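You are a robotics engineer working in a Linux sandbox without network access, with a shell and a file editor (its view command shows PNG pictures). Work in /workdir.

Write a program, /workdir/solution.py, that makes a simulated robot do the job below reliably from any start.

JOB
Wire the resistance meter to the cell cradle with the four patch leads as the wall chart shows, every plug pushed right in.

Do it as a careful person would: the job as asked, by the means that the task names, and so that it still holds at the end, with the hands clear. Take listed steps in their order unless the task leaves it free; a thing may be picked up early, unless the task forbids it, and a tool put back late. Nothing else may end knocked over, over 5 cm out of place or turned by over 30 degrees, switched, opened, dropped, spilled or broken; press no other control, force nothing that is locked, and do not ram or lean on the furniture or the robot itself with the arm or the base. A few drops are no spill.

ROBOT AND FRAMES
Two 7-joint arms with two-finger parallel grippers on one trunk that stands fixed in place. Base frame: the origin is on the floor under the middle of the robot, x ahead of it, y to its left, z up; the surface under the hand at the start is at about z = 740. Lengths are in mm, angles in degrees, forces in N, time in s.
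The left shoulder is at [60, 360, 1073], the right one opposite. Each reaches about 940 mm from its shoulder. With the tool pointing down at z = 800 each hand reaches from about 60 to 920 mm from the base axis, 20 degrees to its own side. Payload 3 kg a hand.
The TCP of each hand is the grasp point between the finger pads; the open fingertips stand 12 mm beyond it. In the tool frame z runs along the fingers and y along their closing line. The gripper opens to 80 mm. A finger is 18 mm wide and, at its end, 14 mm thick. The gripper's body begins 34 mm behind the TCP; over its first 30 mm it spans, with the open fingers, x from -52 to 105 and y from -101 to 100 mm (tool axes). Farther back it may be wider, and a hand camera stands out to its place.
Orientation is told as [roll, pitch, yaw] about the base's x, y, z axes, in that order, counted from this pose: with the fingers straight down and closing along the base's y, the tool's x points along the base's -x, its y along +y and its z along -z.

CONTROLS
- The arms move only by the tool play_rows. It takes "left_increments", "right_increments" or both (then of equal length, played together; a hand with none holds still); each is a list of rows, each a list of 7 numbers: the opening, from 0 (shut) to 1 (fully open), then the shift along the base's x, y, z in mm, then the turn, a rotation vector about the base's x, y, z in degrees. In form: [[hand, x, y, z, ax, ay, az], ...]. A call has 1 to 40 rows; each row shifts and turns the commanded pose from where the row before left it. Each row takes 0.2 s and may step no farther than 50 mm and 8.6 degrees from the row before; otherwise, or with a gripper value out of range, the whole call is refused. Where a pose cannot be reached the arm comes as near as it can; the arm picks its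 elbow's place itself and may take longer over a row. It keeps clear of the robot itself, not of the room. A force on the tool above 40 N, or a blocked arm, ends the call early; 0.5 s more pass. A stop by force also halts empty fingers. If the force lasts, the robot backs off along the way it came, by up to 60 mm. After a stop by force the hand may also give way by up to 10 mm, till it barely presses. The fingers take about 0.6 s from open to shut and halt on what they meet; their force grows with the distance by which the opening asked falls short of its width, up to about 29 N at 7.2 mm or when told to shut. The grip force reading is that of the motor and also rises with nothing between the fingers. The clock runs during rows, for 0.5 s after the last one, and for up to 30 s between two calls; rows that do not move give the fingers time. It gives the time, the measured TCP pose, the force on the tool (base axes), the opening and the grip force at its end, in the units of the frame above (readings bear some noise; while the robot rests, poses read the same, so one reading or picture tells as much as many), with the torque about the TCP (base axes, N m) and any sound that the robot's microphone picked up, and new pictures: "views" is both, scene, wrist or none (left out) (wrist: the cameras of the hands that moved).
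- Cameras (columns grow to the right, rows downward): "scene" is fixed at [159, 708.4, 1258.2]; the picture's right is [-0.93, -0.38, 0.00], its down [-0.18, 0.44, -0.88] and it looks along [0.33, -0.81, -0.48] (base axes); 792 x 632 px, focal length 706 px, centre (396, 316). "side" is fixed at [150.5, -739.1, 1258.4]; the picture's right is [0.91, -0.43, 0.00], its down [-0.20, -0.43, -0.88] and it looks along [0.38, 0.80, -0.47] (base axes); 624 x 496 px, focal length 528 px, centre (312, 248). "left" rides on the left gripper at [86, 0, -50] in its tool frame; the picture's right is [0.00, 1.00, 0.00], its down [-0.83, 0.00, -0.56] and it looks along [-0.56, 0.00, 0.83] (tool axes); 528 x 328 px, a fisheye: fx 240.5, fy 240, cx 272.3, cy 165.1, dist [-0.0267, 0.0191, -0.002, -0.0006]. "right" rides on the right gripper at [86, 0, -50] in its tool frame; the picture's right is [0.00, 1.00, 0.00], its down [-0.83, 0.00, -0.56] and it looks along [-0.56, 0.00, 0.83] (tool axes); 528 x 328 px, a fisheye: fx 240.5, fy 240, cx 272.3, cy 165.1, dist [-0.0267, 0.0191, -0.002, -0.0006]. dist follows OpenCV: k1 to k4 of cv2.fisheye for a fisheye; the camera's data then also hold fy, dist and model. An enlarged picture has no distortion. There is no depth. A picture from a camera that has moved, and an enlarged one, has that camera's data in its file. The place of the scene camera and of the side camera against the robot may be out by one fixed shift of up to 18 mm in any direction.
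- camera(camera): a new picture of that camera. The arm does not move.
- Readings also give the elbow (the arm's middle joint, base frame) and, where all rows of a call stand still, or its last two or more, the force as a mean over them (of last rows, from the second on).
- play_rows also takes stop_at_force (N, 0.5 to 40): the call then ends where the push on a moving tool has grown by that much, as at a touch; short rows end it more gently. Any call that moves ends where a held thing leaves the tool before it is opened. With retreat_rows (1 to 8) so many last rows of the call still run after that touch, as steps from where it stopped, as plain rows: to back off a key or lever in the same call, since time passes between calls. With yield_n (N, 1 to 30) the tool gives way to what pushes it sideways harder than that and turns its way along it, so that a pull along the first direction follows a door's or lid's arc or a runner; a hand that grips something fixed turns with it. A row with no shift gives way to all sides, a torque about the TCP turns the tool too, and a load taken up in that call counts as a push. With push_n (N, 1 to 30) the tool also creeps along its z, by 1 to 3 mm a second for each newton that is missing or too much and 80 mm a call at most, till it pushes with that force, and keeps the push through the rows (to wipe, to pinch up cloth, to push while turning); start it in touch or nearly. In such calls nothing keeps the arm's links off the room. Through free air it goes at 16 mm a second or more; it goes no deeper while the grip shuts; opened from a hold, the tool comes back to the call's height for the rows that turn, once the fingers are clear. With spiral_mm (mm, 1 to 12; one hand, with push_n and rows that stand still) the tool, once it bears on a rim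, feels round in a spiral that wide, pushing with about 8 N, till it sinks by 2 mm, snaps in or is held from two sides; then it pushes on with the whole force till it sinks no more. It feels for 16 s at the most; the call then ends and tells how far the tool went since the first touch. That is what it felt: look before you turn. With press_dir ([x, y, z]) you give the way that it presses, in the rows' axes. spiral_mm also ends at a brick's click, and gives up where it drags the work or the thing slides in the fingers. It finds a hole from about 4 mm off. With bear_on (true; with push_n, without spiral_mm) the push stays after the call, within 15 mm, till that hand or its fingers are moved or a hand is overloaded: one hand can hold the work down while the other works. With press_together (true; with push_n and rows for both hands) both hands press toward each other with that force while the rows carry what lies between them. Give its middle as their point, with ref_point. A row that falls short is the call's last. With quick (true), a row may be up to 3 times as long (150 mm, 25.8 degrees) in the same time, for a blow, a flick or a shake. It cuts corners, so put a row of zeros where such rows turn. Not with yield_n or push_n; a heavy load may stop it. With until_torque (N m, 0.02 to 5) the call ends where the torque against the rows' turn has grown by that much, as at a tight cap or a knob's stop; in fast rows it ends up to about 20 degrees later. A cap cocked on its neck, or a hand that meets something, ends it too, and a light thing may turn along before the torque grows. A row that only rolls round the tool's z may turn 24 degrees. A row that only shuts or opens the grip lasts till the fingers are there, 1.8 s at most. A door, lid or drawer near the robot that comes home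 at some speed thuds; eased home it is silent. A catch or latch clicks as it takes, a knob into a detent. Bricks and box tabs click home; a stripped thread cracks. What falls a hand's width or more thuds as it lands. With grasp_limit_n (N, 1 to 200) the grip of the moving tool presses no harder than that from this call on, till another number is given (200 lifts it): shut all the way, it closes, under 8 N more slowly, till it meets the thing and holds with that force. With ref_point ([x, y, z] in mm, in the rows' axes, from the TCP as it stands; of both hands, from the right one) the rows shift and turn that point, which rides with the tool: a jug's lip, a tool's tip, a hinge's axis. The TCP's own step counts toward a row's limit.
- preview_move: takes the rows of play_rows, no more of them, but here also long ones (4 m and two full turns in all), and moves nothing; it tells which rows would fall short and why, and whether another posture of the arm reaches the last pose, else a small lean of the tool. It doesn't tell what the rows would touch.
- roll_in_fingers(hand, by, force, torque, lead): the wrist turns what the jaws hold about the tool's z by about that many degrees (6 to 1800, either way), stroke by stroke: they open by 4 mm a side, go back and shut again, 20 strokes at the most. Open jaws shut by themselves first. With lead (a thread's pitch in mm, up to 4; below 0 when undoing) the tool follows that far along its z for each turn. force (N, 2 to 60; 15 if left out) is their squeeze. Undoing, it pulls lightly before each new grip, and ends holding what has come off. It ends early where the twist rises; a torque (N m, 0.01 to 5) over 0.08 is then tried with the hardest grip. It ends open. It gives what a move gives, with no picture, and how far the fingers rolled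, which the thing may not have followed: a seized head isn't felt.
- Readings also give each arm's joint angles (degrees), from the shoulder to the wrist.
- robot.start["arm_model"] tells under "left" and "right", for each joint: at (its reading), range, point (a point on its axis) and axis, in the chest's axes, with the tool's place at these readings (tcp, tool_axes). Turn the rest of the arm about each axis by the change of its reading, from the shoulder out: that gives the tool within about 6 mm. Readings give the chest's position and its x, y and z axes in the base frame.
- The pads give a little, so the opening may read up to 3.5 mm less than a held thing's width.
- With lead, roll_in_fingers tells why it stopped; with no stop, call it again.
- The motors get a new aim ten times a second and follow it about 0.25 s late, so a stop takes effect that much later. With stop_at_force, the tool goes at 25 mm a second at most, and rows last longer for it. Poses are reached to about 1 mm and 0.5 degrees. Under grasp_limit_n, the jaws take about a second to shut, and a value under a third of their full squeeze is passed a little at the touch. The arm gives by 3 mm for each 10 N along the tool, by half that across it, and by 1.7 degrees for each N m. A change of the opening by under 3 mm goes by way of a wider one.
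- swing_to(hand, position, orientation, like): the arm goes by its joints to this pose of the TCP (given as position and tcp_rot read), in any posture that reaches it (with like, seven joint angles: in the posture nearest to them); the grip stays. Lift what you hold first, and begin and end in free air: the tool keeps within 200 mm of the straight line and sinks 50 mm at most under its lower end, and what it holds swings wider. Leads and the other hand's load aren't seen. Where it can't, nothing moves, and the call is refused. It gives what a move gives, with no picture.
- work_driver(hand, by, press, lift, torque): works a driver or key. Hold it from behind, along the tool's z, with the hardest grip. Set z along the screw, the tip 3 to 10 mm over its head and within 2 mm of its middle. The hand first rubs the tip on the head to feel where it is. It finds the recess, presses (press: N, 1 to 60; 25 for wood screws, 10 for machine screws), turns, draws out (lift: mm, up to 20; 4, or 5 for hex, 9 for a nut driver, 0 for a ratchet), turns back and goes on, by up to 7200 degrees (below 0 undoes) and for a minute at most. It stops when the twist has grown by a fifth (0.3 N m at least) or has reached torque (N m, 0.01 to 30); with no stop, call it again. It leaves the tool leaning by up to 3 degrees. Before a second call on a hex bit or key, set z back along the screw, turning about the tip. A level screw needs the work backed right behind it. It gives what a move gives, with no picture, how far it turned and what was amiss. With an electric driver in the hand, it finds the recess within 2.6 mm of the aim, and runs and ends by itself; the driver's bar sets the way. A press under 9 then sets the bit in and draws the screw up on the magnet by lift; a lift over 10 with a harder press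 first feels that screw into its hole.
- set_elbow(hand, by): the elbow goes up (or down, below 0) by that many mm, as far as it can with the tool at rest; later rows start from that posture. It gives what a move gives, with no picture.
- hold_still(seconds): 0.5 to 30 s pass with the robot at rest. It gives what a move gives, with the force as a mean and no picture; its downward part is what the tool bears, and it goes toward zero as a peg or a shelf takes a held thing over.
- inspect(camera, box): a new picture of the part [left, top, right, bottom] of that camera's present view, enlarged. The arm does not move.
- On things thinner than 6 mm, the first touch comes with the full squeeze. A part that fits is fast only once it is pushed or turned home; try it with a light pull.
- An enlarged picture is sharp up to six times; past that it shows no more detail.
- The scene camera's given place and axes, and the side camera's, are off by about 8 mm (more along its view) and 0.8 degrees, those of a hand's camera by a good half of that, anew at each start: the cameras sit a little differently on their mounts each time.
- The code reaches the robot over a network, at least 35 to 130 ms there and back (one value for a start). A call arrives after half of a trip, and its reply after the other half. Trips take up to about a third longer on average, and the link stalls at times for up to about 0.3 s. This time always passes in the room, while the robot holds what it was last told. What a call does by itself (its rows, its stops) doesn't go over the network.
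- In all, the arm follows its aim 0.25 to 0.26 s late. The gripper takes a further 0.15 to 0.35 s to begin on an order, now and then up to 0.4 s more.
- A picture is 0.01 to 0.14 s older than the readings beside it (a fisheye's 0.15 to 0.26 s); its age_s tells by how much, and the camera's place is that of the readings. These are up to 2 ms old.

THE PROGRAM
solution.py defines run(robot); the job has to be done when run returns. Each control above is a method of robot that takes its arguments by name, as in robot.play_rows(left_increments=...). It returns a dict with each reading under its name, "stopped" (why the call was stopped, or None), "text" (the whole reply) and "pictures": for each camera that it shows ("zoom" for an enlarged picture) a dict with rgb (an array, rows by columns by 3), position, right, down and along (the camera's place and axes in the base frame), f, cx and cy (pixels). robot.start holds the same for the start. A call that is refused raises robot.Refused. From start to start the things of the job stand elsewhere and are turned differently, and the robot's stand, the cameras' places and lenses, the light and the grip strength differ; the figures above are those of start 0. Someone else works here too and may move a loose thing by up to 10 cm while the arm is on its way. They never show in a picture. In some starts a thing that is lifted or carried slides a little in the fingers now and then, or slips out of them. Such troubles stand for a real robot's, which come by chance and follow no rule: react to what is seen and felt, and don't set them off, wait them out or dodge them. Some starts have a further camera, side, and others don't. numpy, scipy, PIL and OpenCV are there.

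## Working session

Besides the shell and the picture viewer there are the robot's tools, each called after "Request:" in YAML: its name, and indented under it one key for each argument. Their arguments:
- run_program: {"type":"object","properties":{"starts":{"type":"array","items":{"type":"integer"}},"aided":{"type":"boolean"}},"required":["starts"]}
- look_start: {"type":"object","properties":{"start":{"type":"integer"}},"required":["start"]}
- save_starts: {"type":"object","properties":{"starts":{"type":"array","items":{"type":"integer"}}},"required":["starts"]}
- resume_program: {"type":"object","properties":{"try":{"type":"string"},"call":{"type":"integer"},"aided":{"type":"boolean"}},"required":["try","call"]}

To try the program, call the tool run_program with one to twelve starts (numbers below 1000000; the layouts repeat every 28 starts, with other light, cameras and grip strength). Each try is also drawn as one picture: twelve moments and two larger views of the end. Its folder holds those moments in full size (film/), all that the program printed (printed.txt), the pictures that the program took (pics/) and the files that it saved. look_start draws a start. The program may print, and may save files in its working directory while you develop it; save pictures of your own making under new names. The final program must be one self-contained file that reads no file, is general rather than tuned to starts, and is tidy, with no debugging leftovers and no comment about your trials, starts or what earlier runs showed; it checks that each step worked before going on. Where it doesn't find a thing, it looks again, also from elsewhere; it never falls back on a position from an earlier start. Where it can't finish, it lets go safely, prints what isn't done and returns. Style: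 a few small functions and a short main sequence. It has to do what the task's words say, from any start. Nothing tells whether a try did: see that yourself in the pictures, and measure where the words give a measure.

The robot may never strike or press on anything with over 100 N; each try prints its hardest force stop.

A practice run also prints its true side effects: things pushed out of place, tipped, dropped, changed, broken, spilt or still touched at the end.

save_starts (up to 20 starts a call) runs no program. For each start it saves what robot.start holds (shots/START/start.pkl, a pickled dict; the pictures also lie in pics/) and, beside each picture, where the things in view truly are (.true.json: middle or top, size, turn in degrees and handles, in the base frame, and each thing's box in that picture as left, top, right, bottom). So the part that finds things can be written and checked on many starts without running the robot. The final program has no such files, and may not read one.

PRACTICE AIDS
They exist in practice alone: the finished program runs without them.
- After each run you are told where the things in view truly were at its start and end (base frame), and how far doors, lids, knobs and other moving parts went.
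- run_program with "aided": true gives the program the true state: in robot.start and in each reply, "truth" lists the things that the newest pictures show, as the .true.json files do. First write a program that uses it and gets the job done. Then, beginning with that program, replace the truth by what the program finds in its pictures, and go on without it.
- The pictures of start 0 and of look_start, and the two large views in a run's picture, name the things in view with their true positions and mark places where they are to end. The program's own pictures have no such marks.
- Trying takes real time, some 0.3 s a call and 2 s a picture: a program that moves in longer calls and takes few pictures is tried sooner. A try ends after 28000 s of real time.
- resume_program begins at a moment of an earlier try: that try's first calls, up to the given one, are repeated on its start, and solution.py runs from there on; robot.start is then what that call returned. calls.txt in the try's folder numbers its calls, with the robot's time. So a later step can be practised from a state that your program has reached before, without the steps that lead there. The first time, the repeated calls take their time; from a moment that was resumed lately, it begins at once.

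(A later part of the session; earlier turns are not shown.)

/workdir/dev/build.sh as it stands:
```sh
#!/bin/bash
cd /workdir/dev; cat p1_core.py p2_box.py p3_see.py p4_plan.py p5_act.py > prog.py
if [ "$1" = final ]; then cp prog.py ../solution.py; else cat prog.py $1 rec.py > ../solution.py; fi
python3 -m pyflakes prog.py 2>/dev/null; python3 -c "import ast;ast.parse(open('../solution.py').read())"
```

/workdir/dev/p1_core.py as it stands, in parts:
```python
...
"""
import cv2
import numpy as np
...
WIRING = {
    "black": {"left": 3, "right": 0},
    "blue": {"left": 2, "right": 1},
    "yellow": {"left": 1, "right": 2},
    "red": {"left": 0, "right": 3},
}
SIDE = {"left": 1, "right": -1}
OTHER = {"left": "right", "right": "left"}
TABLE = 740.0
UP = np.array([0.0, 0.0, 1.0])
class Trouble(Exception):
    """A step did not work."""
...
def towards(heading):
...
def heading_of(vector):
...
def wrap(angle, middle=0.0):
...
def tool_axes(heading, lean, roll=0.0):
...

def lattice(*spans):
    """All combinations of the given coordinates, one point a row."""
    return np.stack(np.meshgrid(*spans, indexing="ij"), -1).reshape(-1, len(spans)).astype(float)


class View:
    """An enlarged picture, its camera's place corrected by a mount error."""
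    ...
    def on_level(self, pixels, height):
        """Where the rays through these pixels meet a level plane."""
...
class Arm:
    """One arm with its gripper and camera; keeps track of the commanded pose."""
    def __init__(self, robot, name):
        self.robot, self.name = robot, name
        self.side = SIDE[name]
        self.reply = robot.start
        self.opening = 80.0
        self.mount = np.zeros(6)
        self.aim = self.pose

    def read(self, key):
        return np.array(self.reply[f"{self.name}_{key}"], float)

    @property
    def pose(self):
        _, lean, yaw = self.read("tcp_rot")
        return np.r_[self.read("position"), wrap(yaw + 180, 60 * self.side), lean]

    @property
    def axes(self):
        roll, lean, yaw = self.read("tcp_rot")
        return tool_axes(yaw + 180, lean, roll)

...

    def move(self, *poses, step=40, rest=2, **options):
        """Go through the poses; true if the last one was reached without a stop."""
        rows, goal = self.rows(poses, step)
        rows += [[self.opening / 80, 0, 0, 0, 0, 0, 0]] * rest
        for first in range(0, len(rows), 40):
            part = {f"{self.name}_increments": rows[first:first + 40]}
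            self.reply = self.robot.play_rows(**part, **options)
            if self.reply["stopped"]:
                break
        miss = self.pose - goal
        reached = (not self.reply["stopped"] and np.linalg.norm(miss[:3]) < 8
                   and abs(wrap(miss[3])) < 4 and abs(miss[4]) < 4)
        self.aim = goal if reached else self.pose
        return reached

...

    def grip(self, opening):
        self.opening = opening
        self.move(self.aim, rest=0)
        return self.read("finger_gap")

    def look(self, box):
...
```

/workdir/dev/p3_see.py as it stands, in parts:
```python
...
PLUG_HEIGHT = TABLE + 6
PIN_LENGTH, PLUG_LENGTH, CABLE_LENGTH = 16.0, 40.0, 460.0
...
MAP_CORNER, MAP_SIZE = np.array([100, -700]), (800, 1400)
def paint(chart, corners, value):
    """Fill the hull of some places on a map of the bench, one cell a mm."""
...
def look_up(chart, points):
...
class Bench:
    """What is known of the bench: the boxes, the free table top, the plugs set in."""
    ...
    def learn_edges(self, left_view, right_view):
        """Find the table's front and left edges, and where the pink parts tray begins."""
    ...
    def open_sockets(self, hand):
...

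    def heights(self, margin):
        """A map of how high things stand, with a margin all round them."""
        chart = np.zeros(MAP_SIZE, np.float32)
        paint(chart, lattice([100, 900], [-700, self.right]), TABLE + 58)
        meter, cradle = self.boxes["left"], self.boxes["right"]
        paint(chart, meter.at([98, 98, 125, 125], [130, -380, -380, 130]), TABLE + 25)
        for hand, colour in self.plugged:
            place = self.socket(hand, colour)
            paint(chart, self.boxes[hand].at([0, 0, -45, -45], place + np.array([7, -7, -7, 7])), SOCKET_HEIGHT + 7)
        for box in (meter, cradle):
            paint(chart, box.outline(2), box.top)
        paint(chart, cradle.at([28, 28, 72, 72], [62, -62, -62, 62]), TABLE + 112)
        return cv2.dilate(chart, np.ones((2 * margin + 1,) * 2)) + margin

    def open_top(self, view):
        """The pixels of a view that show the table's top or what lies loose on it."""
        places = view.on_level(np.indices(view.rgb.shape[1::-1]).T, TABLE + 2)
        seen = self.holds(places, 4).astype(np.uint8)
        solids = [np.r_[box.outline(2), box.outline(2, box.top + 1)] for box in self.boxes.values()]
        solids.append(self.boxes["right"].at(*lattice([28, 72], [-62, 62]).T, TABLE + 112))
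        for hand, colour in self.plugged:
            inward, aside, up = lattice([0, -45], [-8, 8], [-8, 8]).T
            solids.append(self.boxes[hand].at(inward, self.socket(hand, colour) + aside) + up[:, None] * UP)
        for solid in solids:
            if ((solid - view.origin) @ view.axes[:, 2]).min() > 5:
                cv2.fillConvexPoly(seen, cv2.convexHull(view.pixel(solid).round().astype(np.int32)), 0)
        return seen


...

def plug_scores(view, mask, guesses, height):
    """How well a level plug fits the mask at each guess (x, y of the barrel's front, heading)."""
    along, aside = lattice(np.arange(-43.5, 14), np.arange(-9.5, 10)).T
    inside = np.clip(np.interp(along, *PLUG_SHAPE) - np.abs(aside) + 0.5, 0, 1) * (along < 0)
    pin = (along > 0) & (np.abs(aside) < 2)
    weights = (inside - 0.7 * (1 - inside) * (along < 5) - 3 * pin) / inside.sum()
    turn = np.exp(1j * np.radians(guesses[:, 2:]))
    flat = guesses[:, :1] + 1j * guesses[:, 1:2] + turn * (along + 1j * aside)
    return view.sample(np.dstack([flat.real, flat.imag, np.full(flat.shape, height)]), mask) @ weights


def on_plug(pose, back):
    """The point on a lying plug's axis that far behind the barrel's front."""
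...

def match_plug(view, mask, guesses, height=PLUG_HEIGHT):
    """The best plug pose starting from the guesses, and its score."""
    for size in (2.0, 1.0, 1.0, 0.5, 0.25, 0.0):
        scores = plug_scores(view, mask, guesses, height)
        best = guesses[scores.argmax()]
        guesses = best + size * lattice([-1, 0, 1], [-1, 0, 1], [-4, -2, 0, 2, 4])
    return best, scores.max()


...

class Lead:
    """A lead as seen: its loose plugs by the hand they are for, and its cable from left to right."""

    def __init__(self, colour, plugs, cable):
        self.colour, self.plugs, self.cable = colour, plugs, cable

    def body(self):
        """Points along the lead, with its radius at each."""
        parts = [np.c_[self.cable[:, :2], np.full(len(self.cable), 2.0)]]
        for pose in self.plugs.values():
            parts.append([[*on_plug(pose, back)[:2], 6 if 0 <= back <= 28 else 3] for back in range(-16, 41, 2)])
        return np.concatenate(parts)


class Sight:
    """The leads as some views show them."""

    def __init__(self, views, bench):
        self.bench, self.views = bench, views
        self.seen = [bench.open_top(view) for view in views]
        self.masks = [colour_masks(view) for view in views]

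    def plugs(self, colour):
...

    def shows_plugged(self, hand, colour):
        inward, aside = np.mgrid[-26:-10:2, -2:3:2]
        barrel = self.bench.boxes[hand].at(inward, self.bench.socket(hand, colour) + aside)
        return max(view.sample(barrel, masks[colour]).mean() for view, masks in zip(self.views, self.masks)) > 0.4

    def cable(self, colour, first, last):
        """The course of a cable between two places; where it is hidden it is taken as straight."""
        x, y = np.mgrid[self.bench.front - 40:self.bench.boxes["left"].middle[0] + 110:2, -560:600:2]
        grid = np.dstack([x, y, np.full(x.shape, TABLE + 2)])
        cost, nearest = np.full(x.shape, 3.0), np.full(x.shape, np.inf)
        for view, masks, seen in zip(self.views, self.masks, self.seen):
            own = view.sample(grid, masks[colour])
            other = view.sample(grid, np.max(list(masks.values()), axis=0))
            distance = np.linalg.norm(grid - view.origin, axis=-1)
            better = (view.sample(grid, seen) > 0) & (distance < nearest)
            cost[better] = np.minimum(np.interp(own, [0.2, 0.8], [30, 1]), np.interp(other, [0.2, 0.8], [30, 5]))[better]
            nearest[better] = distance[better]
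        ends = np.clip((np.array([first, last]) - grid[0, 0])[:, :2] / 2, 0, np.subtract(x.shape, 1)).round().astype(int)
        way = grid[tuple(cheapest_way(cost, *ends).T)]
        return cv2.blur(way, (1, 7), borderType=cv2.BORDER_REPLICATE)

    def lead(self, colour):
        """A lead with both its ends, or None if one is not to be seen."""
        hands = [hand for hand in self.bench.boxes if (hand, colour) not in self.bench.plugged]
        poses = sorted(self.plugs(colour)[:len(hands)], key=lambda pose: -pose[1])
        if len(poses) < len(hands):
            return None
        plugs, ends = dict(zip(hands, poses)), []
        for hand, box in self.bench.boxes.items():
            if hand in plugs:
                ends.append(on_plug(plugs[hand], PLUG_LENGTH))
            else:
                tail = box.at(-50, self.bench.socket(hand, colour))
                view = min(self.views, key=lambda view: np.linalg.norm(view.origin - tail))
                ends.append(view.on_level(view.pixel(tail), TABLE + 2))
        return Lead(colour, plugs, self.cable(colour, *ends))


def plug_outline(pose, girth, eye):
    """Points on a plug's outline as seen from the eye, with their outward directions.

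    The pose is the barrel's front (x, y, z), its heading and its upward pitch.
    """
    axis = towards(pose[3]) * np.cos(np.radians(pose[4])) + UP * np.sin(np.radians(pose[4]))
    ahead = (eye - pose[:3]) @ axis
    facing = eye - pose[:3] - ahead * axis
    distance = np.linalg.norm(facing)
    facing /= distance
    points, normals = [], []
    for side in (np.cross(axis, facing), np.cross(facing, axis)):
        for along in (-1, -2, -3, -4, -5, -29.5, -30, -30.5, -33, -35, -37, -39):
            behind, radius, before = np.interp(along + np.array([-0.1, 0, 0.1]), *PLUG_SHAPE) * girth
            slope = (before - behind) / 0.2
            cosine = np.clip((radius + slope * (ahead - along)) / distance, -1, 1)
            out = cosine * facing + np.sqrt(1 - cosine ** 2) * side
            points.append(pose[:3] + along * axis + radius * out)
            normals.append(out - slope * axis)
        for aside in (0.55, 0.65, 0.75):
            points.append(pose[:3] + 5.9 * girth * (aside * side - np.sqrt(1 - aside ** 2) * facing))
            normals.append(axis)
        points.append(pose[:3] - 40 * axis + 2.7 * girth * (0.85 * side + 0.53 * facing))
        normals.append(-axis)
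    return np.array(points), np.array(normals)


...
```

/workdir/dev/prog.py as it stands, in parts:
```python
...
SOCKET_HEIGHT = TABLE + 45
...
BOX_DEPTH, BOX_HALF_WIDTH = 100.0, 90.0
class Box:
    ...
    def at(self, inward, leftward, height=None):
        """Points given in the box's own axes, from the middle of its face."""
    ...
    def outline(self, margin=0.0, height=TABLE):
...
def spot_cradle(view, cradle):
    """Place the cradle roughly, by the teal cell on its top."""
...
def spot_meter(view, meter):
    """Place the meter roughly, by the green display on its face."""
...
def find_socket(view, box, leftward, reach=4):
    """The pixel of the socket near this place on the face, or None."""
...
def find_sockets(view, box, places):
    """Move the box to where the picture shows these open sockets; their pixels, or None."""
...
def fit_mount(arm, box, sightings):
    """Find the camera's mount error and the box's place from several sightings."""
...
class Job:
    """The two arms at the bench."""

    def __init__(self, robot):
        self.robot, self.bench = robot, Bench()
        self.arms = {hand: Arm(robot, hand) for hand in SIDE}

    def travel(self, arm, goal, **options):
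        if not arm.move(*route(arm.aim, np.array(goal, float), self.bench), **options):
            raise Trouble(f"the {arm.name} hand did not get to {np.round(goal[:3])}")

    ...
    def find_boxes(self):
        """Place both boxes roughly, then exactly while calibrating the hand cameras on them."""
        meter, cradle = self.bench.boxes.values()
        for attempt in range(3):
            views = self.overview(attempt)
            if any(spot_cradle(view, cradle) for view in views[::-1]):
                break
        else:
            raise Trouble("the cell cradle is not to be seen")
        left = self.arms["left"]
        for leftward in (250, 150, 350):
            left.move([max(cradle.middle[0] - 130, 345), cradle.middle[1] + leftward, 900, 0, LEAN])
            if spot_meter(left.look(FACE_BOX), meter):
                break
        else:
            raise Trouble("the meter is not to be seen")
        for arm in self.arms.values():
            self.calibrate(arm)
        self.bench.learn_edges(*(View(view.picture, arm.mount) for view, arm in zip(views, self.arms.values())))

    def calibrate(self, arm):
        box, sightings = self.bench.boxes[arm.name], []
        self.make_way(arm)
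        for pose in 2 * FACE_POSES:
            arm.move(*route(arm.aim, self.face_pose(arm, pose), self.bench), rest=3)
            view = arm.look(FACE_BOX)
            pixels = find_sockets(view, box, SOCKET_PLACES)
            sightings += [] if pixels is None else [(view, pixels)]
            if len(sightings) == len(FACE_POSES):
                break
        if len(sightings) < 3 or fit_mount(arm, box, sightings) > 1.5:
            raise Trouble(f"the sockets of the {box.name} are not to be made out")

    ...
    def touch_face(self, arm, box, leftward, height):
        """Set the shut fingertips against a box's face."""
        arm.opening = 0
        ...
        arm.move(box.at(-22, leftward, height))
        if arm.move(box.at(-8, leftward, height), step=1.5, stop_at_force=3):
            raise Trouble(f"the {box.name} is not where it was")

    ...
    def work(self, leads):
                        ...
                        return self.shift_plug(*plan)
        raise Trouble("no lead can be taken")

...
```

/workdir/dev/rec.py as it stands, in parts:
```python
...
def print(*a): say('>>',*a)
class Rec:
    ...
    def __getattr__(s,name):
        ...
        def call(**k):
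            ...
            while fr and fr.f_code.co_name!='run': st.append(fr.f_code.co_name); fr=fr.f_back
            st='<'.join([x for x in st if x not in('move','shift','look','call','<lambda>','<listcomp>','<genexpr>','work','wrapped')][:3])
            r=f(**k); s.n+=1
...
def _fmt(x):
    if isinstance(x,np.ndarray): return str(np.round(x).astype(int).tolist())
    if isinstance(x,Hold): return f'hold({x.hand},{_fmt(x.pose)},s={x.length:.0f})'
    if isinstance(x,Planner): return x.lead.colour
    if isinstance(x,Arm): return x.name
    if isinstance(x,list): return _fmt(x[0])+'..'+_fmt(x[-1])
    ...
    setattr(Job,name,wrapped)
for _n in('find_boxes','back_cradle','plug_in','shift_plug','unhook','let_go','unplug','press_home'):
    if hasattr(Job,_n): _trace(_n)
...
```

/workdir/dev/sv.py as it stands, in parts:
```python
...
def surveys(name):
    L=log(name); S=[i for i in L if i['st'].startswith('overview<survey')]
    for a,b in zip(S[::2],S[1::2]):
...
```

```bash
cd /workdir/dev; mkdir -p old1; cp p?_*.py old1/; python3 - <<'E'
import re
s=open('p1_core.py').read()
s=s.replace('''        self.aim = self.pose

    def read''','''        self.taken_at = None
        self.take_stock()

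    def read''')
a=s.index('    @property\n    def axes'); b=s.index('    def move(')
s=s[:a]+'''    def take_stock(self):
        """Go on from the measured pose."""
        self.aim, self.roll = self.pose, self.read("tcp_rot")[0]

    def rows(self, poses, step):
        """The rows that lead through the poses, and the last pose in full."""
        rows, last, axes = [], self.aim, tool_axes(*self.aim[3:], self.roll)
        for pose in poses:
            pose = np.r_[pose, last[len(pose):]]
            change = pose - last
            count = int(np.ceil(max(np.linalg.norm(change[:3]) / step, np.hypot(*change[3:]) / 8, 1)))
            for between in np.linspace(last, pose, count + 1)[1:]:
                turn = Rotation.from_matrix(tool_axes(*between[3:]) @ axes.T).as_rotvec(degrees=True)
                rows.append([self.opening / 80, *change[:3] / count, *turn])
                axes = tool_axes(*between[3:])
            last = pose
        return [[float(v) for v in row] for row in rows], last

'''+s[b:]
a=s.index('        miss = self.pose - goal'); b=s.index('    def grip(')
s=s[:a]+'''        off = np.linalg.norm(self.pose[:3] - goal[:3])
        askew = np.abs(wrap(self.pose[3:] - goal[3:])).max()
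        self.aim, self.roll = goal, 0.0
        if self.reply["stopped"] or off > 4 or askew > 3:
            self.take_stock()
        return not self.reply["stopped"] and off < 12 and askew < 5

    def shift(self, change, **options):
        return self.move(self.aim[:len(change)] + change, **options)

    def settle(self, pose):
        """Go to a pose and take out what is left of the position's error."""
        reached = self.move(pose, stop_at_force=8)
        for _ in range(2):
            miss = pose[:3] - self.pose[:3]
            if reached and np.linalg.norm(miss) > 1.2:
                reached = self.shift(miss, stop_at_force=8)
        return reached

    def press(self, direction, force, change=(0, 0, 0), **options):
        """Creep along a direction till the tool pushes with this force."""
        self.shift(np.array(change), step=1, push_n=force, press_dir=direction.tolist(), **options)
        self.take_stock()

'''+s[b:]
open('p1_core.py','w').write(s)

s=open('p3_see.py').read()
s=s[:s.index('\n\ndef plug_outline')]
a=s.index('    def heights('); b=s.index('    def open_top')
s=s[:a]+'''    def heights(self, margin, coming=None):
        """A map of how high things stand, with a margin all round; as if the coming lead were in."""
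        chart = np.zeros(MAP_SIZE, np.float32)
        paint(chart, lattice([100, 900], [-700, self.right]), TABLE + 58)
        meter, cradle = self.boxes.values()
        paint(chart, meter.at([98, 98, 125, 125], [130, -380, -380, 130]), TABLE + 25)
        plugged = self.plugged | {(hand, coming) for hand in self.boxes if coming}
        if coming:
            loop = [box.at([0, -260], self.socket(hand, coming)) for hand, box in self.boxes.items()]
            paint(chart, np.concatenate(loop), TABLE + 8)
        for hand, colour in plugged:
            place = self.socket(hand, colour)
            paint(chart, self.boxes[hand].at([0, 0, -45, -45], place + np.array([7, -7, -7, 7])), SOCKET_HEIGHT + 7)
        for box in (meter, cradle):
            paint(chart, box.outline(2), box.top)
        paint(chart, cradle.at([28, 28, 72, 72], [62, -62, -62, 62]), TABLE + 112)
        return cv2.dilate(chart, np.ones((2 * margin + 1,) * 2)) + margin

'''+s[b:]
a=s.index('class Lead:'); b=s.index('class Sight:')
s=s[:a]+'''def lengths_along(points):
    return np.r_[0, np.linalg.norm(np.diff(points, axis=0), axis=1).cumsum()][:len(points)]


class Lead:
    """A lead as seen: its loose plugs by the hand they are for, and its cable from left to right."""

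    def __init__(self, colour, ends, plugs, cable):
        self.colour, self.ends, self.plugs, self.cable = colour, ends, plugs, cable

    def body(self):
        """Points along the lead: x, y, the radius and how far it stands above the table."""
        parts = [np.c_[self.cable[:, :2], np.full(len(self.cable), 2.0), self.cable[:, 2] + 2 - TABLE]]
        for pose in self.plugs.values():
            for back in range(-16, 41, 2):
                radius = 6 if 0 <= back <= 28 else 3
                parts.append([[*on_plug(pose, back)[:2], radius, radius + 6]])
        return np.concatenate(parts)


'''+s[b:]
a=s.index('    def shows_plugged'); b=s.index('    def cable(')
s=s[:a]+'''    def nearest_view(self, point):
        return int(np.argmin([np.linalg.norm(view.origin - point) for view in self.views]))

    def sticks_out(self, hand, colour):
        """How far a plug in its socket stands from being right in; None if there is none."""
        box, place = self.bench.boxes[hand], self.bench.socket(hand, colour)
        index = self.nearest_view(box.middle)
        outs, asides, turns = lattice(np.arange(-6, 18, 0.5), np.arange(-4, 5), [-5, 0, 5]).T
        guesses = np.c_[box.at(-outs, place + asides)[:, :2], box.heading + turns]
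        scores = plug_scores(self.views[index], self.masks[index][colour], guesses, SOCKET_HEIGHT, behind=10)
        return outs[scores.argmax()] if scores.max() > 0.35 else None

'''+s[b:]
s=s.replace('''def plug_scores(view, mask, guesses, height):
    """How well a level plug fits the mask at each guess (x, y of the barrel's front, heading)."""
    along, aside = lattice(np.arange(-43.5, 14), np.arange(-9.5, 10)).T''','''def plug_scores(view, mask, guesses, height=PLUG_HEIGHT, behind=-14):
    """How well a level plug fits the mask at each guess (x, y of the barrel's front, heading)."""
    along, aside = lattice(np.arange(-43.5, -behind), np.arange(-9.5, 10)).T''')
s=s.replace("def match_plug(view, mask, guesses, height=PLUG_HEIGHT):","def match_plug(view, mask, guesses):").replace("plug_scores(view, mask, guesses, height)\n        best","plug_scores(view, mask, guesses)\n        best")
a=s.index('    def lead(self')
s=s[:a]+'''    def lead(self, colour):
        """A lead with as many of its loose plugs as are to be seen, and its cable if all are."""
        ends = [hand for hand in SIDE if (hand, colour) not in self.bench.plugged]
        poses = sorted(self.plugs(colour)[:len(ends)], key=lambda pose: -pose[1])
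        if len(poses) < len(ends):
            return Lead(colour, ends, {nearer_hand(pose): pose for pose in poses}, np.zeros((0, 3)))
        plugs = dict(zip(ends, poses))
        tails = [on_plug(plugs[hand], PLUG_LENGTH) if hand in plugs
                 else box.at(-PLUG_LENGTH, self.bench.socket(hand, colour)) for hand, box in self.bench.boxes.items()]
        cable = self.cable(colour, *(self.at_height(tail, TABLE + 2) for tail in tails))
        rises = [np.interp(away, [0, 25] if hand in plugs else [30, 190], [tail[2], TABLE + 2])
                 for hand, tail, away in zip(SIDE, tails, (lengths_along(cable), lengths_along(cable[::-1])[::-1]))]
        return Lead(colour, ends, plugs, np.array([*map(self.at_height, cable, np.max(rises, axis=0))]))

    def at_height(self, point, height):
        """The place at this height that lies on the same line of sight as the point."""
        eye = self.views[self.nearest_view(point)].origin
        return eye + (point - eye) * (height - eye[2]) / (point[2] - eye[2])
'''
open('p3_see.py','w').write(s)
s=open('p1_core.py').read()
s=s.replace('''def lattice(''','''def nearer_hand(point):
    return "left" if point[1] > 0 else "right"


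def lattice(''',1)
open('p1_core.py','w').write(s)
E
cat > p4_plan.py <<'E'


# ---------------------------------------------------------------- planning

LEAN, GRIP_BACK, OPENING = 34.0, 20.0, 20.0
THICK, THIN = (8.5, 12.5), (0.6, 5.0)  # what the opening reads on a barrel, and on a pin or a cable
HAND_BLOCKS = (  # x, y and z spans in the tool's frame
    ((-26, 26), (-102, 102), (-50, -34)), ((-32, 32), (-102, 102), (-105, -50)),
    ((-52, -26), (-45, 45), (-105, -34)), ((26, 106), (-25, 25), (-100, -36)),
    ((-50, 50), (-50, 50), (-220, -105)), ((-10, 10), (-40, 40), (-34, -8)), ((-9, 9), (-25, 25), (-8, 12)),
)
HAND = np.concatenate([lattice(*(np.linspace(a, b, int(b - a) // 12 + 2) for a, b in block))
                       for block in HAND_BLOCKS])
# The hand's way in laying a hanging lead down: how far from the plug and how high, in lengths of lead.
LAYING = np.array([[0.37, 0.85], [0.6, 0.68], [0.8, 0.45], [0.94, 0.21], [1.01, 0.0]])


def hand_fits(pose, heights):
    points = pose[:3] + HAND @ tool_axes(*pose[3:]).T
    return bool((points[:, 2] > look_up(heights, points)).all())


def above(pose, height):
    return pose + [0, 0, height, 0, 0]


def off_shoulder(pose):
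    """The pose, moved ahead if it is too close under a shoulder for the arm to fold."""
    radius = np.clip(230 + 0.9 * (pose[2] - 790), 200, 340)
    ahead = 60 + np.sqrt(max(radius ** 2 - (abs(pose[1]) - 360) ** 2, 0))
    return np.r_[max(pose[0], ahead), pose[1:]]


def in_range(pose, hand):
    side = SIDE[hand]
    return -45 < side * pose[3] < 165 and side * pose[1] > -130 and off_shoulder(pose)[0] < pose[0] + 5


def route(start, goal, bench):
    """Poses that lead from start to the goal or over it, no higher than needed to clear everything."""
    heights = bench.heights(10)
    for level in (TABLE, TABLE + 90, TABLE + 150):
        first, last = (np.r_[pose[:2], max(pose[2], level), pose[3:]] for pose in (start, goal))
        change = last - first
        count = int(max(np.linalg.norm(change[:3]) / 38, np.hypot(*change[3:]) / 7.8)) + 2
        way = [off_shoulder(pose) for pose in np.linspace(first, last, count)]
        if all(hand_fits(pose, heights) for pose in way[1:]):
            break
    return way


def grasp_pose(point, heading, lean, gap):
    """The pose in which the fingertips end that far above the table."""
    tips = 12 * np.cos(np.radians(lean)) + 9 * abs(np.sin(np.radians(lean)))
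    return np.r_[point[:2], TABLE + tips + gap, heading, lean]


def plug_grasp(plug, hand):
    """The grasp from which a lying plug can be pushed into a socket."""
    return grasp_pose(on_plug(plug, GRIP_BACK), wrap(plug[2], 60 * SIDE[hand]), LEAN, 0.7)


def finger_room(pose, others, half_width=OPENING / 2 + 14):
    """How far the fingertips stay from the other leads as they close."""
    offset = others[:, :2] - pose[:2]
    along = np.abs(offset @ towards(pose[3])[:2]) - 9
    across = np.abs(offset @ towards(pose[3] + 90)[:2]) - half_width
    return (np.hypot(np.maximum(along, 0), np.maximum(across, 0)) - others[:, 2]).min(initial=100)


def hooked_hand(lead, box):
    """The hand on whose side a cable is caught behind a foot of the box, or None."""
    offset = lead.cable - box.middle
    inward, leftward = offset @ towards(box.heading), offset @ towards(box.heading + 90)
    caught = (inward > 7) & (inward < BOX_DEPTH) & (np.abs(np.abs(leftward) - BOX_HALF_WIDTH + 6) < 3)
    if not caught.any():
        return None
    return "left" if leftward[caught][inward[caught].argmax()] > 0 else "right"


class Hold:
    """A way to take hold of a lead, that far along it from the plug that is to be moved."""

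    def __init__(self, colour, hand, pose, reading, plug=None, length=0.0, turned=0.0):
        self.colour, self.hand, self.pose, self.reading = colour, hand, pose, reading
        self.plug, self.length, self.turned = plug, length, turned


class Planner:
    """Chooses grasps and places for one lead among the others.

    A step that it offers is the name of a method of Job with its arguments.
    """

    def __init__(self, bench, lead, leads, failed):
        self.bench, self.lead, self.failed = bench, lead, failed
        self.others = np.concatenate([other.body() for other in leads if other is not lead])
        self.tall = self.others[self.others[:, 3] > 6]
        self.heights = bench.heights(4)

    def usable(self, pose, hand):
        tried = any(np.abs(pose - other)[[0, 1, 3, 4]].max() < 6 for other in self.failed)
        return in_range(pose, hand) and self.bench.holds(pose, 3) and hand_fits(pose, self.heights) and not tried

    def fits(self, end):
        """Whether the hand can get at this plug in the pose for plugging in."""
        return end in self.lead.plugs and self.usable(plug_grasp(self.lead.plugs[end], end), end)

    def grasps(self, point, direction, gap):
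        """The poses that close across the lead at a point, as (hand, pose, turn from the direction)."""
        hand = nearer_hand(point)
        turned = 180 * (abs(wrap(direction - 70 * SIDE[hand])) > 90)
        for lean in (15, 0, 30, -15):
            pose = grasp_pose(point, wrap(direction + turned, 60 * SIDE[hand]), lean, gap)
            if self.usable(pose, hand):
                yield hand, pose, turned

    def plug_holds(self, end):
        """Holds on a plug's barrel or its pin; the fingertips stay above cables that lie beside it."""
        plug = self.lead.plugs.get(end)
        for back, reading, high in ((13, THICK, 3.3), (5, THICK, 3.3), (22, THICK, 3.3), (-10, THIN, 2.0)):
            for hand, pose, turned in self.grasps(on_plug(plug, back), plug[2], 0.7) if plug is not None else ():
                lifted = pose if finger_room(pose, self.others) > 2 else above(pose, high - 0.7)
                yield Hold(self.lead.colour, hand, lifted, reading, plug, back, turned)

    def cable_holds(self, end, shortest, longest):
        cable = self.lead.cable[::SIDE[end]]
        lengths = PLUG_LENGTH + lengths_along(cable)
        for i in range(8, len(cable) - 8, 5):
            if shortest <= lengths[i] < longest and cable[i, 2] < TABLE + 4:
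                for hand, pose, turned in self.grasps(cable[i], heading_of(cable[i - 6] - cable[i + 6]), -0.7):
                    if finger_room(pose, self.others) > 2:
                        yield Hold(self.lead.colour, hand, pose, THIN, None, lengths[i], turned)
                    break

    def free_plug_holds(self, end):
        return (hold for hold in self.plug_holds(end)
                if finger_room(hold.pose, self.tall) > 1 and finger_room(hold.pose, self.others, 2) > 0)

    def holds(self, end):
        """The holds by which this plug can be moved, the most direct ones first."""
        yield from self.free_plug_holds(end)
        yield from self.cable_holds(end, 0, 150)
        for hold in self.free_plug_holds(OTHER[end]):
            if hold.reading == THICK:
                hold.length, hold.turned = CABLE_LENGTH + 2 * PLUG_LENGTH - hold.length, 180 - hold.turned
                yield hold
        yield from self.cable_holds(end, 150, 400)

    def out_of_reach(self, coming=None):
        """The ends whose plugs the hand cannot get at, now or once the coming lead is in."""
        heights = self.bench.heights(4, coming)
        return [end for end in self.lead.ends
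                if not any(hand_fits(hold.pose, heights) for hold in self.plug_holds(end))]

    def tail(self, end):
        """Where the cable leaves this end's plug; None if that is not seen."""
        if end in self.lead.plugs:
            return on_plug(self.lead.plugs[end], PLUG_LENGTH)
        if end not in self.lead.ends:
            return self.bench.boxes[end].at(-PLUG_LENGTH - 30, self.bench.socket(end, self.lead.colour))
        return None

    def pull(self, end, points, length):
        """How far the other end is drawn along while a place that far from this plug goes by the points."""
        tail, free = self.tail(OTHER[end]), CABLE_LENGTH + PLUG_LENGTH - length
        if tail is None or free < 0:
            return 0.0
        return max(np.linalg.norm(np.array(points)[:, :3] - tail, axis=1).max() - 0.9 * free, 0.0)

    def laying(self, end, hold, coming=None):
        """The hand's way that lifts this plug clear and lays it down in a free place, or None."""
        side, bench, length = SIDE[end], self.bench, hold.length
        steps = [(length, 40), (length, 0)]
        if length > 100:
            steps = [(90, min(length + 35, 500)), *(length * LAYING)]
        elif length > PLUG_LENGTH:
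            steps = [(length, length + 35), (length, 0)]
        other, exact, choices = self.tail(OTHER[end]), length < PLUG_LENGTH, []
        for spot in lattice(np.arange(bench.front + (25 if exact else 65), bench.boxes[end].middle[0] - 50, 10),
                            side * np.arange(0, 440, 15), side * np.array([100, 90, 78, 55, 30, 10])):
            heading = wrap(spot[2] + hold.turned, 60 * SIDE[hold.hand])
            way = [np.r_[on_plug(spot, back)[:2], hold.pose[2] + up, heading, hold.pose[4]] for back, up in steps]
            grasp, pull = plug_grasp(spot, end), self.pull(end, way, length)
            if not (bench.holds(on_plug(spot, -PIN_LENGTH), 20) and bench.holds(way[-1], 25 if exact else 45)
                    and in_range(grasp, end) and in_range(way[-1], hold.hand) and SIDE[hold.hand] * way[0][1] > -110
                    and (OTHER[end] in self.lead.ends or pull < 15)):
                continue
            natural = 90 * side if other is None or length > CABLE_LENGTH else heading_of(grasp[:3] - other)
            wants = ((grasp, self.others, 7, 8 if exact else 1), (grasp, self.tall, 10 if exact else 35, 3),
                     (way[-1], self.tall, 15, 3))
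            cost = sum(weight * max(room - finger_room(pose, things), 0) for pose, things, room, weight in wants)
            cost += 0.5 * pull + 0.2 * abs(wrap(spot[2] - natural)) + 0.03 * np.linalg.norm(way[-1][:2] - hold.pose[:2])
            choices.append((cost + 0.4 * max(bench.front + (45 if exact else 90) - spot[0], 0), grasp, way))
        later, now = bench.heights(14 if exact else 32, coming), bench.heights(10)
        for _, grasp, way in sorted(choices, key=lambda choice: choice[0]):
            if hand_fits(grasp, later) and hand_fits(way[-1], now):
                return way
        return None

    def shifting(self, end, coming=None):
        """Steps that bring this plug to a free place."""
        for hold in islice(self.holds(end), 30):
            way = self.laying(end, hold, coming)
            if way:
                yield "shift_plug", hold, way

    def unhooking(self):
        """Steps that free the cable from behind a box's feet."""
        for box in self.bench.boxes.values():
            end = hooked_hand(self.lead, box)
            for step, hold, way in self.shifting(end) if end else ():
                if hold.hand == end and hold.length < 150:
                    yield "unhook", box, hold, way

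    def plugging(self):
        """Steps towards plugging this lead in; the end that leaves the other best placed goes first."""
        def upset(end):
            before = self.bench.boxes[end].at(-110, self.bench.socket(end, self.lead.colour))
            return self.pull(end, [before], GRIP_BACK) + 60 * (OTHER[end] in self.lead.ends and not self.fits(OTHER[end]))

        for end in sorted(self.lead.ends, key=upset):
            if self.fits(end):
                plug = self.lead.plugs[end]
                if finger_room(plug_grasp(plug, end), self.others) > 0.5:
                    yield "plug_in", Hold(self.lead.colour, end, plug_grasp(plug, end), THICK, plug)
            yield from self.shifting(end)


def next_steps(bench, leads, failed):
    """What could be done next, the best first."""
    planners = [Planner(bench, lead, leads, failed) for lead in leads if lead.ends]
    begun = [planner for planner in planners if len(planner.lead.ends) == 1]
    for planner in planners:
        yield from planner.unhooking()
    for planner in begun:
        yield from planner.plugging()
    for planner in planners:
        for end in planner.out_of_reach():
            yield from planner.shifting(end)
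    covered = {planner: [(other, end) for other in planners if other is not planner
                         for end in other.out_of_reach(planner.lead.colour)] for planner in planners}
    for planner in sorted(planners, key=lambda planner: len(covered[planner])):
        for other, end in covered[planner]:
            yield from other.shifting(end, planner.lead.colour)
        yield from planner.plugging()
    for planner in begun:
        yield "unplug", OTHER[planner.lead.ends[0]], planner.lead.colour
E
sed -i 's/^import cv2$/from itertools import islice\n\nimport cv2/' p1_core.py
cat > p5_act.py <<'E'


# ------------------------------------------------------------------ acting

WIDE_BOX, FACE_BOX, HOVER_BOX = (112, 10, 432, 230), (132, 0, 412, 170), (182, 100, 362, 280)
SURVEY_POSES = ((405, 200, 1000, 0, 20), (420, 290, 1030, 20, 24), (430, 150, 1060, 0, 26))
FACE_POSES = ((-135, 0, 845, 0, 34), (-105, -90, 830, 35, 45), (-110, 50, 830, -25, 25),
              (-110, 54, 797, 0, 34), (-110, -54, 797, 0, 34))
HELD_HEIGHT = SOCKET_HEIGHT + 9.7  # of the TCP, when the plug in the fingers is level with the sockets


class Job:
    """The two arms at the bench."""

    def __init__(self, robot):
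        self.bench = Bench()
        self.arms = {hand: Arm(robot, hand) for hand in SIDE}
        self.calibrated, self.doubted, self.failed = False, set(), []

    def travel(self, arm, goal, step=40, **options):
        """Go to a pose over whatever is in the way, and come down on it with care."""
        way, goal = route(arm.aim, goal, self.bench), off_shoulder(goal)
        reached = arm.move(*way, step=step, **options)
        if reached and way[-1][2] > goal[2] + 1:
            reached = arm.move(goal, stop_at_force=8)
        if not reached:
            raise Trouble(f"the {arm.name} hand did not get to {np.round(goal[:3])}")

    def work_with(self, hand):
        """Move the other arm well off to its own side, and give this one."""
        other = self.arms[OTHER[hand]]
        goal = np.array([470, 470 * other.side, 930, 60 * other.side, 20], float)
        if np.linalg.norm(other.aim - goal) > 10:
            arm_way = route(other.aim, goal, self.bench)
            other.move(*arm_way, rest=0)
        return self.arms[hand]

    def look_down(self, arm, attempt=0):
        """A hand's view of its half of the table."""
        goal = np.multiply(SURVEY_POSES[attempt % len(SURVEY_POSES)], [1, arm.side, 1, arm.side, 1])
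        arm.opening = 80
        if np.linalg.norm(arm.aim - goal) > 10:
            known = all(box.middle is not None for box in self.bench.boxes.values())
            arm.move(*(route(arm.aim, goal, self.bench) if known else [goal]))

    def overview(self, attempt=0):
        for arm in sorted(self.arms.values(), key=lambda arm: arm.side * arm.aim[1]):
            self.look_down(arm, attempt)
        return [arm.look(WIDE_BOX) for arm in self.arms.values()]

    def spot_boxes(self):
        """Place both boxes roughly; gives the views of the table."""
        meter, cradle = self.bench.boxes.values()
        for attempt in range(3):
            views = self.overview(attempt)
            if any(spot_cradle(view, cradle) for view in views[::-1]):
                break
        else:
            raise Trouble("the cell cradle is not to be seen")
        left = self.arms["left"]
        for leftward in (250, 150, 350):
            left.move([max(cradle.middle[0] - 130, 345), cradle.middle[1] + leftward, 900, 0, LEAN])
            if spot_meter(left.look(FACE_BOX), meter):
                return views
        raise Trouble("the meter is not to be seen")

    def sight_sockets(self, hand, wanted):
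        """Look at a box's open sockets from several sides, till that many views have shown them."""
        arm, box, sightings = self.work_with(hand), self.bench.boxes[hand], []
        for inward, aside, height, turn, lean in 2 * FACE_POSES:
            pose = np.r_[box.at(inward, arm.side * aside, height), box.heading + arm.side * turn, lean]
            arm.move(*route(arm.aim, pose, self.bench), rest=3)
            view = arm.look(FACE_BOX)
            pixels = find_sockets(view, box, self.bench.open_sockets(hand))
            sightings += [] if pixels is None else [(view, pixels)]
            if len(sightings) == wanted:
                return sightings
        raise Trouble(f"the sockets of the {box.name} are not to be made out")

    def find_boxes(self):
        """Find both boxes, calibrating the hand cameras on their sockets the first time."""
        if not self.calibrated:
            views = self.spot_boxes()
            for hand, box in self.bench.boxes.items():
                if fit_mount(self.arms[hand], box, self.sight_sockets(hand, 5)) > 1.5:
                    raise Trouble(f"the {box.name} moved while it was looked at")
            self.bench.learn_edges(*(View(view.picture, arm.mount) for view, arm in zip(views, self.arms.values())))
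            self.calibrated = True
        elif self.doubted:
            self.spot_boxes()
            for hand in SIDE:
                if len(self.bench.open_sockets(hand)):
                    self.sight_sockets(hand, 2)
            self.doubted = set()

    def touch_face(self, arm, box, leftward, height):
        """Set the shut fingertips against a box's face."""
        arm.opening = 0
        self.travel(arm, np.r_[box.at(-40, leftward, height), box.heading, LEAN])
        if arm.move(box.at(-6, leftward, height), step=2, stop_at_force=3):
            self.doubted.add(box.name)
            raise Trouble(f"the {box.name} is not where it was")

    def back_cradle(self):
        """Slide the cradle back to the rail that the meter stands against, so that it cannot give way."""
        meter, cradle = self.bench.boxes.values()
        inward = towards(meter.heading)
        if (meter.middle - cradle.at(0, [90, -90])).dot(inward).max() < 4:
            return
        arm = self.work_with("right")
        self.touch_face(arm, cradle, 0, TABLE + 42)
        for _ in range(12):
            before = arm.pose[:3]
            arm.press(inward, 20, rest=8)
            if (arm.pose[:3] - before) @ inward < 0.7:
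                break
        cradle.middle = cradle.middle + ((arm.pose[:3] - cradle.middle) @ inward + 14.5) * inward
        cradle.heading = meter.heading
        arm.shift(-45 * inward, step=15)
        self.sight_sockets("right", 1)

    def take(self, hold):
        """Look closely at the place of a hold, go down on it and close the fingers."""
        arm, pose = self.work_with(hold.hand), hold.pose
        self.failed.append(pose)
        arm.opening = 60
        self.travel(arm, above(pose, 55))
        if hold.plug is not None:
            near = [plug for plug in Sight([arm.look(HOVER_BOX)], self.bench).plugs(hold.colour)
                    if np.linalg.norm(plug[:2] - hold.plug[:2]) < 10 and abs(wrap(plug[2] - hold.plug[2])) < 15]
            if not near:
                raise Trouble(f"the {hold.colour} plug is not where it was")
            back = (hold.plug[:2] - pose[:2]) @ towards(hold.plug[2])[:2]
            pose = np.r_[on_plug(near[0], back)[:2], pose[2], pose[3] + wrap(near[0][2] - hold.plug[2]), pose[4]]
        arm.opening = OPENING
        if arm.settle(above(pose, 15)):
            arm.shift([0, 0, pose[2] - arm.pose[2]], step=2.5, stop_at_force=5)
        if arm.pose[2] > pose[2] + 2.5:
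            raise Trouble(f"the fingers were stopped above the {hold.colour} lead")
        if not hold.reading[0] < arm.grip(0) < hold.reading[1]:
            raise Trouble(f"the fingers closed to {arm.read('finger_gap')} mm on the {hold.colour} lead")
        self.failed.pop()
        arm.taken_at = pose
        return arm

    def carry(self, arm, hold, goal):
        """Lift what the hand holds and take it slowly to a pose; ends if the lead catches."""
        arm.move(off_shoulder(above(arm.aim, max(TABLE + 60 - arm.aim[2], 0))), stop_at_force=6, rest=0)
        self.travel(arm, goal, stop_at_force=6, rest=3)
        if arm.read("finger_gap") < hold.reading[0]:
            arm.taken_at = None
            raise Trouble(f"the {hold.colour} lead slipped out of the fingers")

    def put_down(self, arm, pose):
        arm.move(above(pose, 15), stop_at_force=6, rest=0)
        arm.move(above(pose, 1), step=3, stop_at_force=4)
        arm.grip(OPENING)
        arm.taken_at = None
        arm.shift([0, 0, 50], step=20, rest=0)

    def lay_down(self, arm, hold, way):
        """Lift a lead till its plug hangs clear and lay it out; let go only with that plug on the table."""
        for _ in range(3):
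            self.carry(arm, hold, way[0])
            arm.move(*(off_shoulder(pose) for pose in way[:-1]), above(way[-1], 30), step=15)
            if hold.length < CABLE_LENGTH:
                break
            watcher = self.arms[OTHER[arm.name]]
            self.look_down(watcher)
            plugs = Sight([watcher.look(WIDE_BOX)], self.bench).plugs(hold.colour)
            if any(np.linalg.norm(plug[:2] - arm.aim[:2]) > 100 for plug in plugs):
                break
            self.work_with(arm.name)
        self.put_down(arm, way[-1])

    def shift_plug(self, hold, way):
        self.lay_down(self.take(hold), hold, way)

    def unhook(self, box, hold, way):
        """Tip a box back against its rail, and draw the cable out from behind its front feet."""
        arm = self.take(hold)
        helper, inward = self.arms[OTHER[hold.hand]], towards(box.heading)
        self.touch_face(helper, box, helper.side * 45, box.top - 18)
        try:
            helper.press(inward, 20, rest=6, bear_on=True)
            helper.press(inward, 20, change=12 * UP, bear_on=True)
            self.probe()
            outward = np.array([0, 25 * arm.side, 0, 0, 0])
            out = np.r_[box.middle[0] - 185, arm.aim[1:]]
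            arm.move(above(arm.aim, 10) + outward / 2, off_shoulder(above(out, 45) + outward), stop_at_force=7)
            self.probe()
        finally:
            helper.press(inward, 20, change=-12 * UP)
            helper.shift(-50 * inward, step=5)
        self.work_with(arm.name)
        self.lay_down(arm, hold, way)

    def probe(self):
        self.arms["left"].robot.camera(camera="scene")

    def push_home(self, arm, box, socket, **options):
        """Push the held plug in; true if it went right in."""
        inward = towards(box.heading)
        arm.press(inward, 16, **options)
        snapped, short = "snap" in arm.reply["text"], (socket - arm.pose[:3]) @ inward - GRIP_BACK
        print("push", box.name, snapped, round(short, 1))
        return snapped or short < 2.5

    def withdraw(self, arm, box):
        arm.shift(-2 * towards(box.heading), rest=0)
        arm.grip(OPENING)
        arm.taken_at = None
        arm.shift(-25 * towards(box.heading) + 40 * UP, step=20, rest=0)

    def plug_in(self, hold):
        box, place = self.bench.boxes[hold.hand], self.bench.socket(hold.hand, hold.colour)
        arm, inward = self.take(hold), towards(box.heading)
        self.carry(arm, hold, np.r_[box.at(-110, place, HELD_HEIGHT + 22), box.heading, LEAN])
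        view = arm.look(FACE_BOX)
        pixel = find_socket(view, box, place, 7)
        if pixel is None:
            self.doubted.add(box.name)
            raise Trouble(f"the {box.name} is not where it was")
        socket = view.on_level(pixel, SOCKET_HEIGHT)
        ready = np.r_[(socket - (GRIP_BACK + PIN_LENGTH + 8) * inward)[:2], HELD_HEIGHT, box.heading, LEAN]
        arm.move(np.r_[ready[:3] - 25 * inward + 12 * UP], stop_at_force=6, rest=0)
        if not (arm.settle(ready) and self.push_home(arm, box, socket, spiral_mm=7)):
            arm.shift(-50 * inward, step=5)
            raise Trouble(f"the {hold.colour} plug does not go into the {box.name}")
        self.withdraw(arm, box)
        self.bench.plugged.add((hold.hand, hold.colour))

    def take_plugged(self, hand, colour, out):
        """Take hold of a plug that sticks in its socket."""
        arm, box = self.work_with(hand), self.bench.boxes[hand]
        pose = np.r_[box.at(-GRIP_BACK - out, self.bench.socket(hand, colour), HELD_HEIGHT), box.heading, LEAN]
        arm.opening = OPENING
        self.travel(arm, above(pose, 40) - np.r_[25 * towards(box.heading), 0, 0])
        if not (arm.settle(pose) and THICK[0] < arm.grip(0) < THICK[1]):
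            raise Trouble(f"the fingers missed the {colour} plug in the {box.name}")
        return arm, box

    def press_again(self, hand, colour, out):
        arm, box = self.take_plugged(hand, colour, out)
        self.push_home(arm, box, box.at(0, self.bench.socket(hand, colour)), rest=15)
        self.withdraw(arm, box)

    def unplug(self, hand, colour):
        """Take a plug out again and lay it down, so that the whole lead can be lifted."""
        arm, box = self.take_plugged(hand, colour, 0)
        self.bench.plugged.remove((hand, colour))
        arm.shift(-40 * towards(box.heading), step=5)
        arm.taken_at = grasp_pose(box.at(-150, 130 * arm.side), box.heading + 50 * arm.side, LEAN, 3)
        self.let_go()

    def let_go(self):
        """Lay back whatever a hand still holds, and lift the hands clear."""
        for arm in self.arms.values():
            if arm.taken_at is not None:
                arm.move(*route(arm.aim, above(arm.taken_at, 45), self.bench), stop_at_force=10)
                self.put_down(arm, arm.taken_at)
            elif arm.aim[2] < HELD_HEIGHT + 15:
                arm.grip(max(arm.opening, OPENING))
                arm.shift([0, 0, 50], step=20)

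    def survey(self):
        """The leads as they lie now, and the plugs that are not right in; looks again if a plug is not seen."""
        for attempt in range(3):
            sight = Sight(self.overview(attempt), self.bench)
            cradle = copy(self.bench.boxes["right"])
            if spot_cradle(sight.views[1], cradle):
                moved = np.linalg.norm(cradle.middle - self.bench.boxes["right"].middle)
                print("cell", round(moved, 1))
                if moved > 14:
                    self.doubted.add(cradle.name)
                    raise Trouble("the cradle has been moved")
            outs = {plug: sight.sticks_out(*plug) for plug in self.bench.plugged}
            print("outs", outs)
            leads = [sight.lead(colour) for colour in WIRING]
            if None not in outs.values() and all(len(lead.plugs) == len(lead.ends) for lead in leads):
                break
        gone = {plug for plug, out in outs.items() if out is None}
        if gone:
            self.bench.plugged -= gone
            raise Trouble("a plug has come out")
        return leads, [(*plug, out) for plug, out in outs.items() if out > 4]

    def work(self):
        """Look, and do the next thing that is needed; true if nothing is."""
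        self.find_boxes()
        self.back_cradle()
        leads, proud = self.survey()
        if proud:
            self.press_again(*proud[0])
        elif any(lead.ends for lead in leads):
            step, *arguments = next(next_steps(self.bench, leads, self.failed), [None])
            if step is None:
                self.failed.clear()
                raise Trouble("no lead can be taken")
            getattr(self, step)(*arguments)
        else:
            return True
        return False


def run(robot):
    job = Job(robot)
    for _ in range(36):
        try:
            if job.work():
                return
        except (Trouble, robot.Refused) as trouble:
            print(trouble)
            job.let_go()
    for arm in job.arms.values():
        job.look_down(arm)
    print("Not done:", [(job.bench.boxes[hand].name, colour) for hand in SIDE for colour in WIRING
                        if (hand, colour) not in job.bench.plugged])
E
sed -i 's/^from itertools import islice$/from copy import copy\nfrom itertools import islice/' p1_core.py
python3 - <<'E'
s=open('/workdir/dev/rec.py').read()
s=s.replace("f'hold({x.hand},{_fmt(x.pose)},s={x.length:.0f})'","f'hold({x.colour},{x.hand},{_fmt(x.pose)},s={x.length:.0f})'").replace("    if isinstance(x,Arm): return x.name","    if isinstance(x,(Arm,Box)): return x.name")
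s=s.replace("('find_boxes','back_cradle','plug_in','shift_plug','unhook','let_go','unplug','press_home')","('spot_boxes','touch_face','plug_in','shift_plug','unhook','let_go','unplug','press_again')")
s=s.replace("'work','wrapped')","'work','wrapped','press','settle')")
open('/workdir/dev/rec.py','w').write(s)
s=open('/workdir/dev/sv.py').read()
s=s.replace("S=[i for i in L if i['st'].startswith('overview<survey')]","S=[i for i in L if i['st'].startswith('overview<survey')]")
open('/workdir/dev/sv.py','w').write(s)
E
./build.sh; cat > t8.py <<'E'
from sv import *
exec(open('p4_plan.py').read())
def fmt(step):
    o=[]
    for x in step:
        if isinstance(x,Hold): o.append(f'hold({x.colour},{x.hand},{np.round(x.pose).astype(int).tolist()},s={x.length:.0f})')
        elif isinstance(x,list): o.append(f'{np.round(x[0]).astype(int).tolist()}..{np.round(x[-1]).astype(int).tolist()}')
        elif isinstance(x,Box): o.append(x.name)
        else: o.append(str(x))
    return ' '.join(o)
if __name__=='__main__':
  for n,V,B,i in surveys(sys.argv[1]):
    if len(sys.argv)>2 and str(n) not in sys.argv[2:]: continue
    t=time.time(); S=Sight(V,B); leads=[S.lead(c) for c in WIRING]
    print(n,{k[0][0]+k[1]:S.sticks_out(*k) for k in B.plugged},fmt(next(next_steps(B,leads,[]),['none'])),round(time.time()-t,1))
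E
python3 t8.py 011_start0 40 62 109 130 149 203 226 313 360 381 402 475 536 2>&1 | sed 's/np.float64//g'
```

```text
40 {} shift_plug hold(blue,left,[466, 296, 755, 92, 15],s=527) [377, -75, 1255, 90, 15]..[377, 367, 755, 90, 15] 2.1
62 {} shift_plug hold(red,right,[391, -64, 753, -81, 15],s=186) [397, 30, 974, -90, 15]..[397, 128, 753, -90, 15] 2.1
109 {} shift_plug hold(red,right,[407, -120, 753, -72, 15],s=128) [378, -17, 916, -78, 15]..[370, 21, 753, -78, 15] 2.2
130 {} shift_plug hold(black,left,[433, 305, 755, 92, 15],s=527) [387, -30, 1255, 90, 15]..[387, 412, 755, 90, 15] 2.1
149 {} shift_plug hold(red,right,[373, -62, 753, -81, 15],s=185) [377, 30, 973, -90, 15]..[377, 126, 753, -90, 15] 2.3
203 {} shift_plug hold(red,right,[373, -64, 753, -79, 15],s=183) [377, 30, 971, -90, 15]..[377, 125, 753, -90, 15] 2.3
226 {} shift_plug hold(red,right,[373, -64, 753, -81, 15],s=184) [377, 30, 972, -90, 15]..[377, 125, 753, -90, 15] 2.4
313 {'lyellow': (0.5)} plug_in hold(yellow,right,[406, -200, 756, -10, 34],s=0) 1.6
360 {'ryellow': (7.0), 'lyellow': (1.0)} shift_plug hold(red,right,[373, -64, 753, -81, 15],s=183) [378, 13, 971, -78, 15]..[359, 106, 753, -78, 15] 2.4
381 {'ryellow': (7.0), 'lyellow': (0.0)} shift_plug hold(red,left,[344, 275, 755, 100, 15],s=527) [387, -15, 1255, 90, 15]..[387, 427, 755, 90, 15] 2.3
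402 {'ryellow': (7.0), 'lyellow': (0.5)} shift_plug hold(blue,right,[340, -160, 753, -3, 15],s=87) [349, -229, 876, -78, 15]..[349, -229, 753, -78, 15] 31.4
475 {'ryellow': (7.0), 'lblue': (1.0), 'lyellow': (0.0)} shift_plug hold(blue,right,[386, -90, 755, -12, 15],s=5) [407, -115, 795, -90, 15]..[407, -115, 755, -90, 15] 2.7
536 {'ryellow': (7.0), 'lblue': (1.5), 'rblue': (0.5), 'lyellow': (0.5)} shift_plug hold(black,left,[373, 298, 755, 129, 15],s=527) [387, -15, 1255, 90, 15]..[387, 427, 755, 90, 15] 1.9
```

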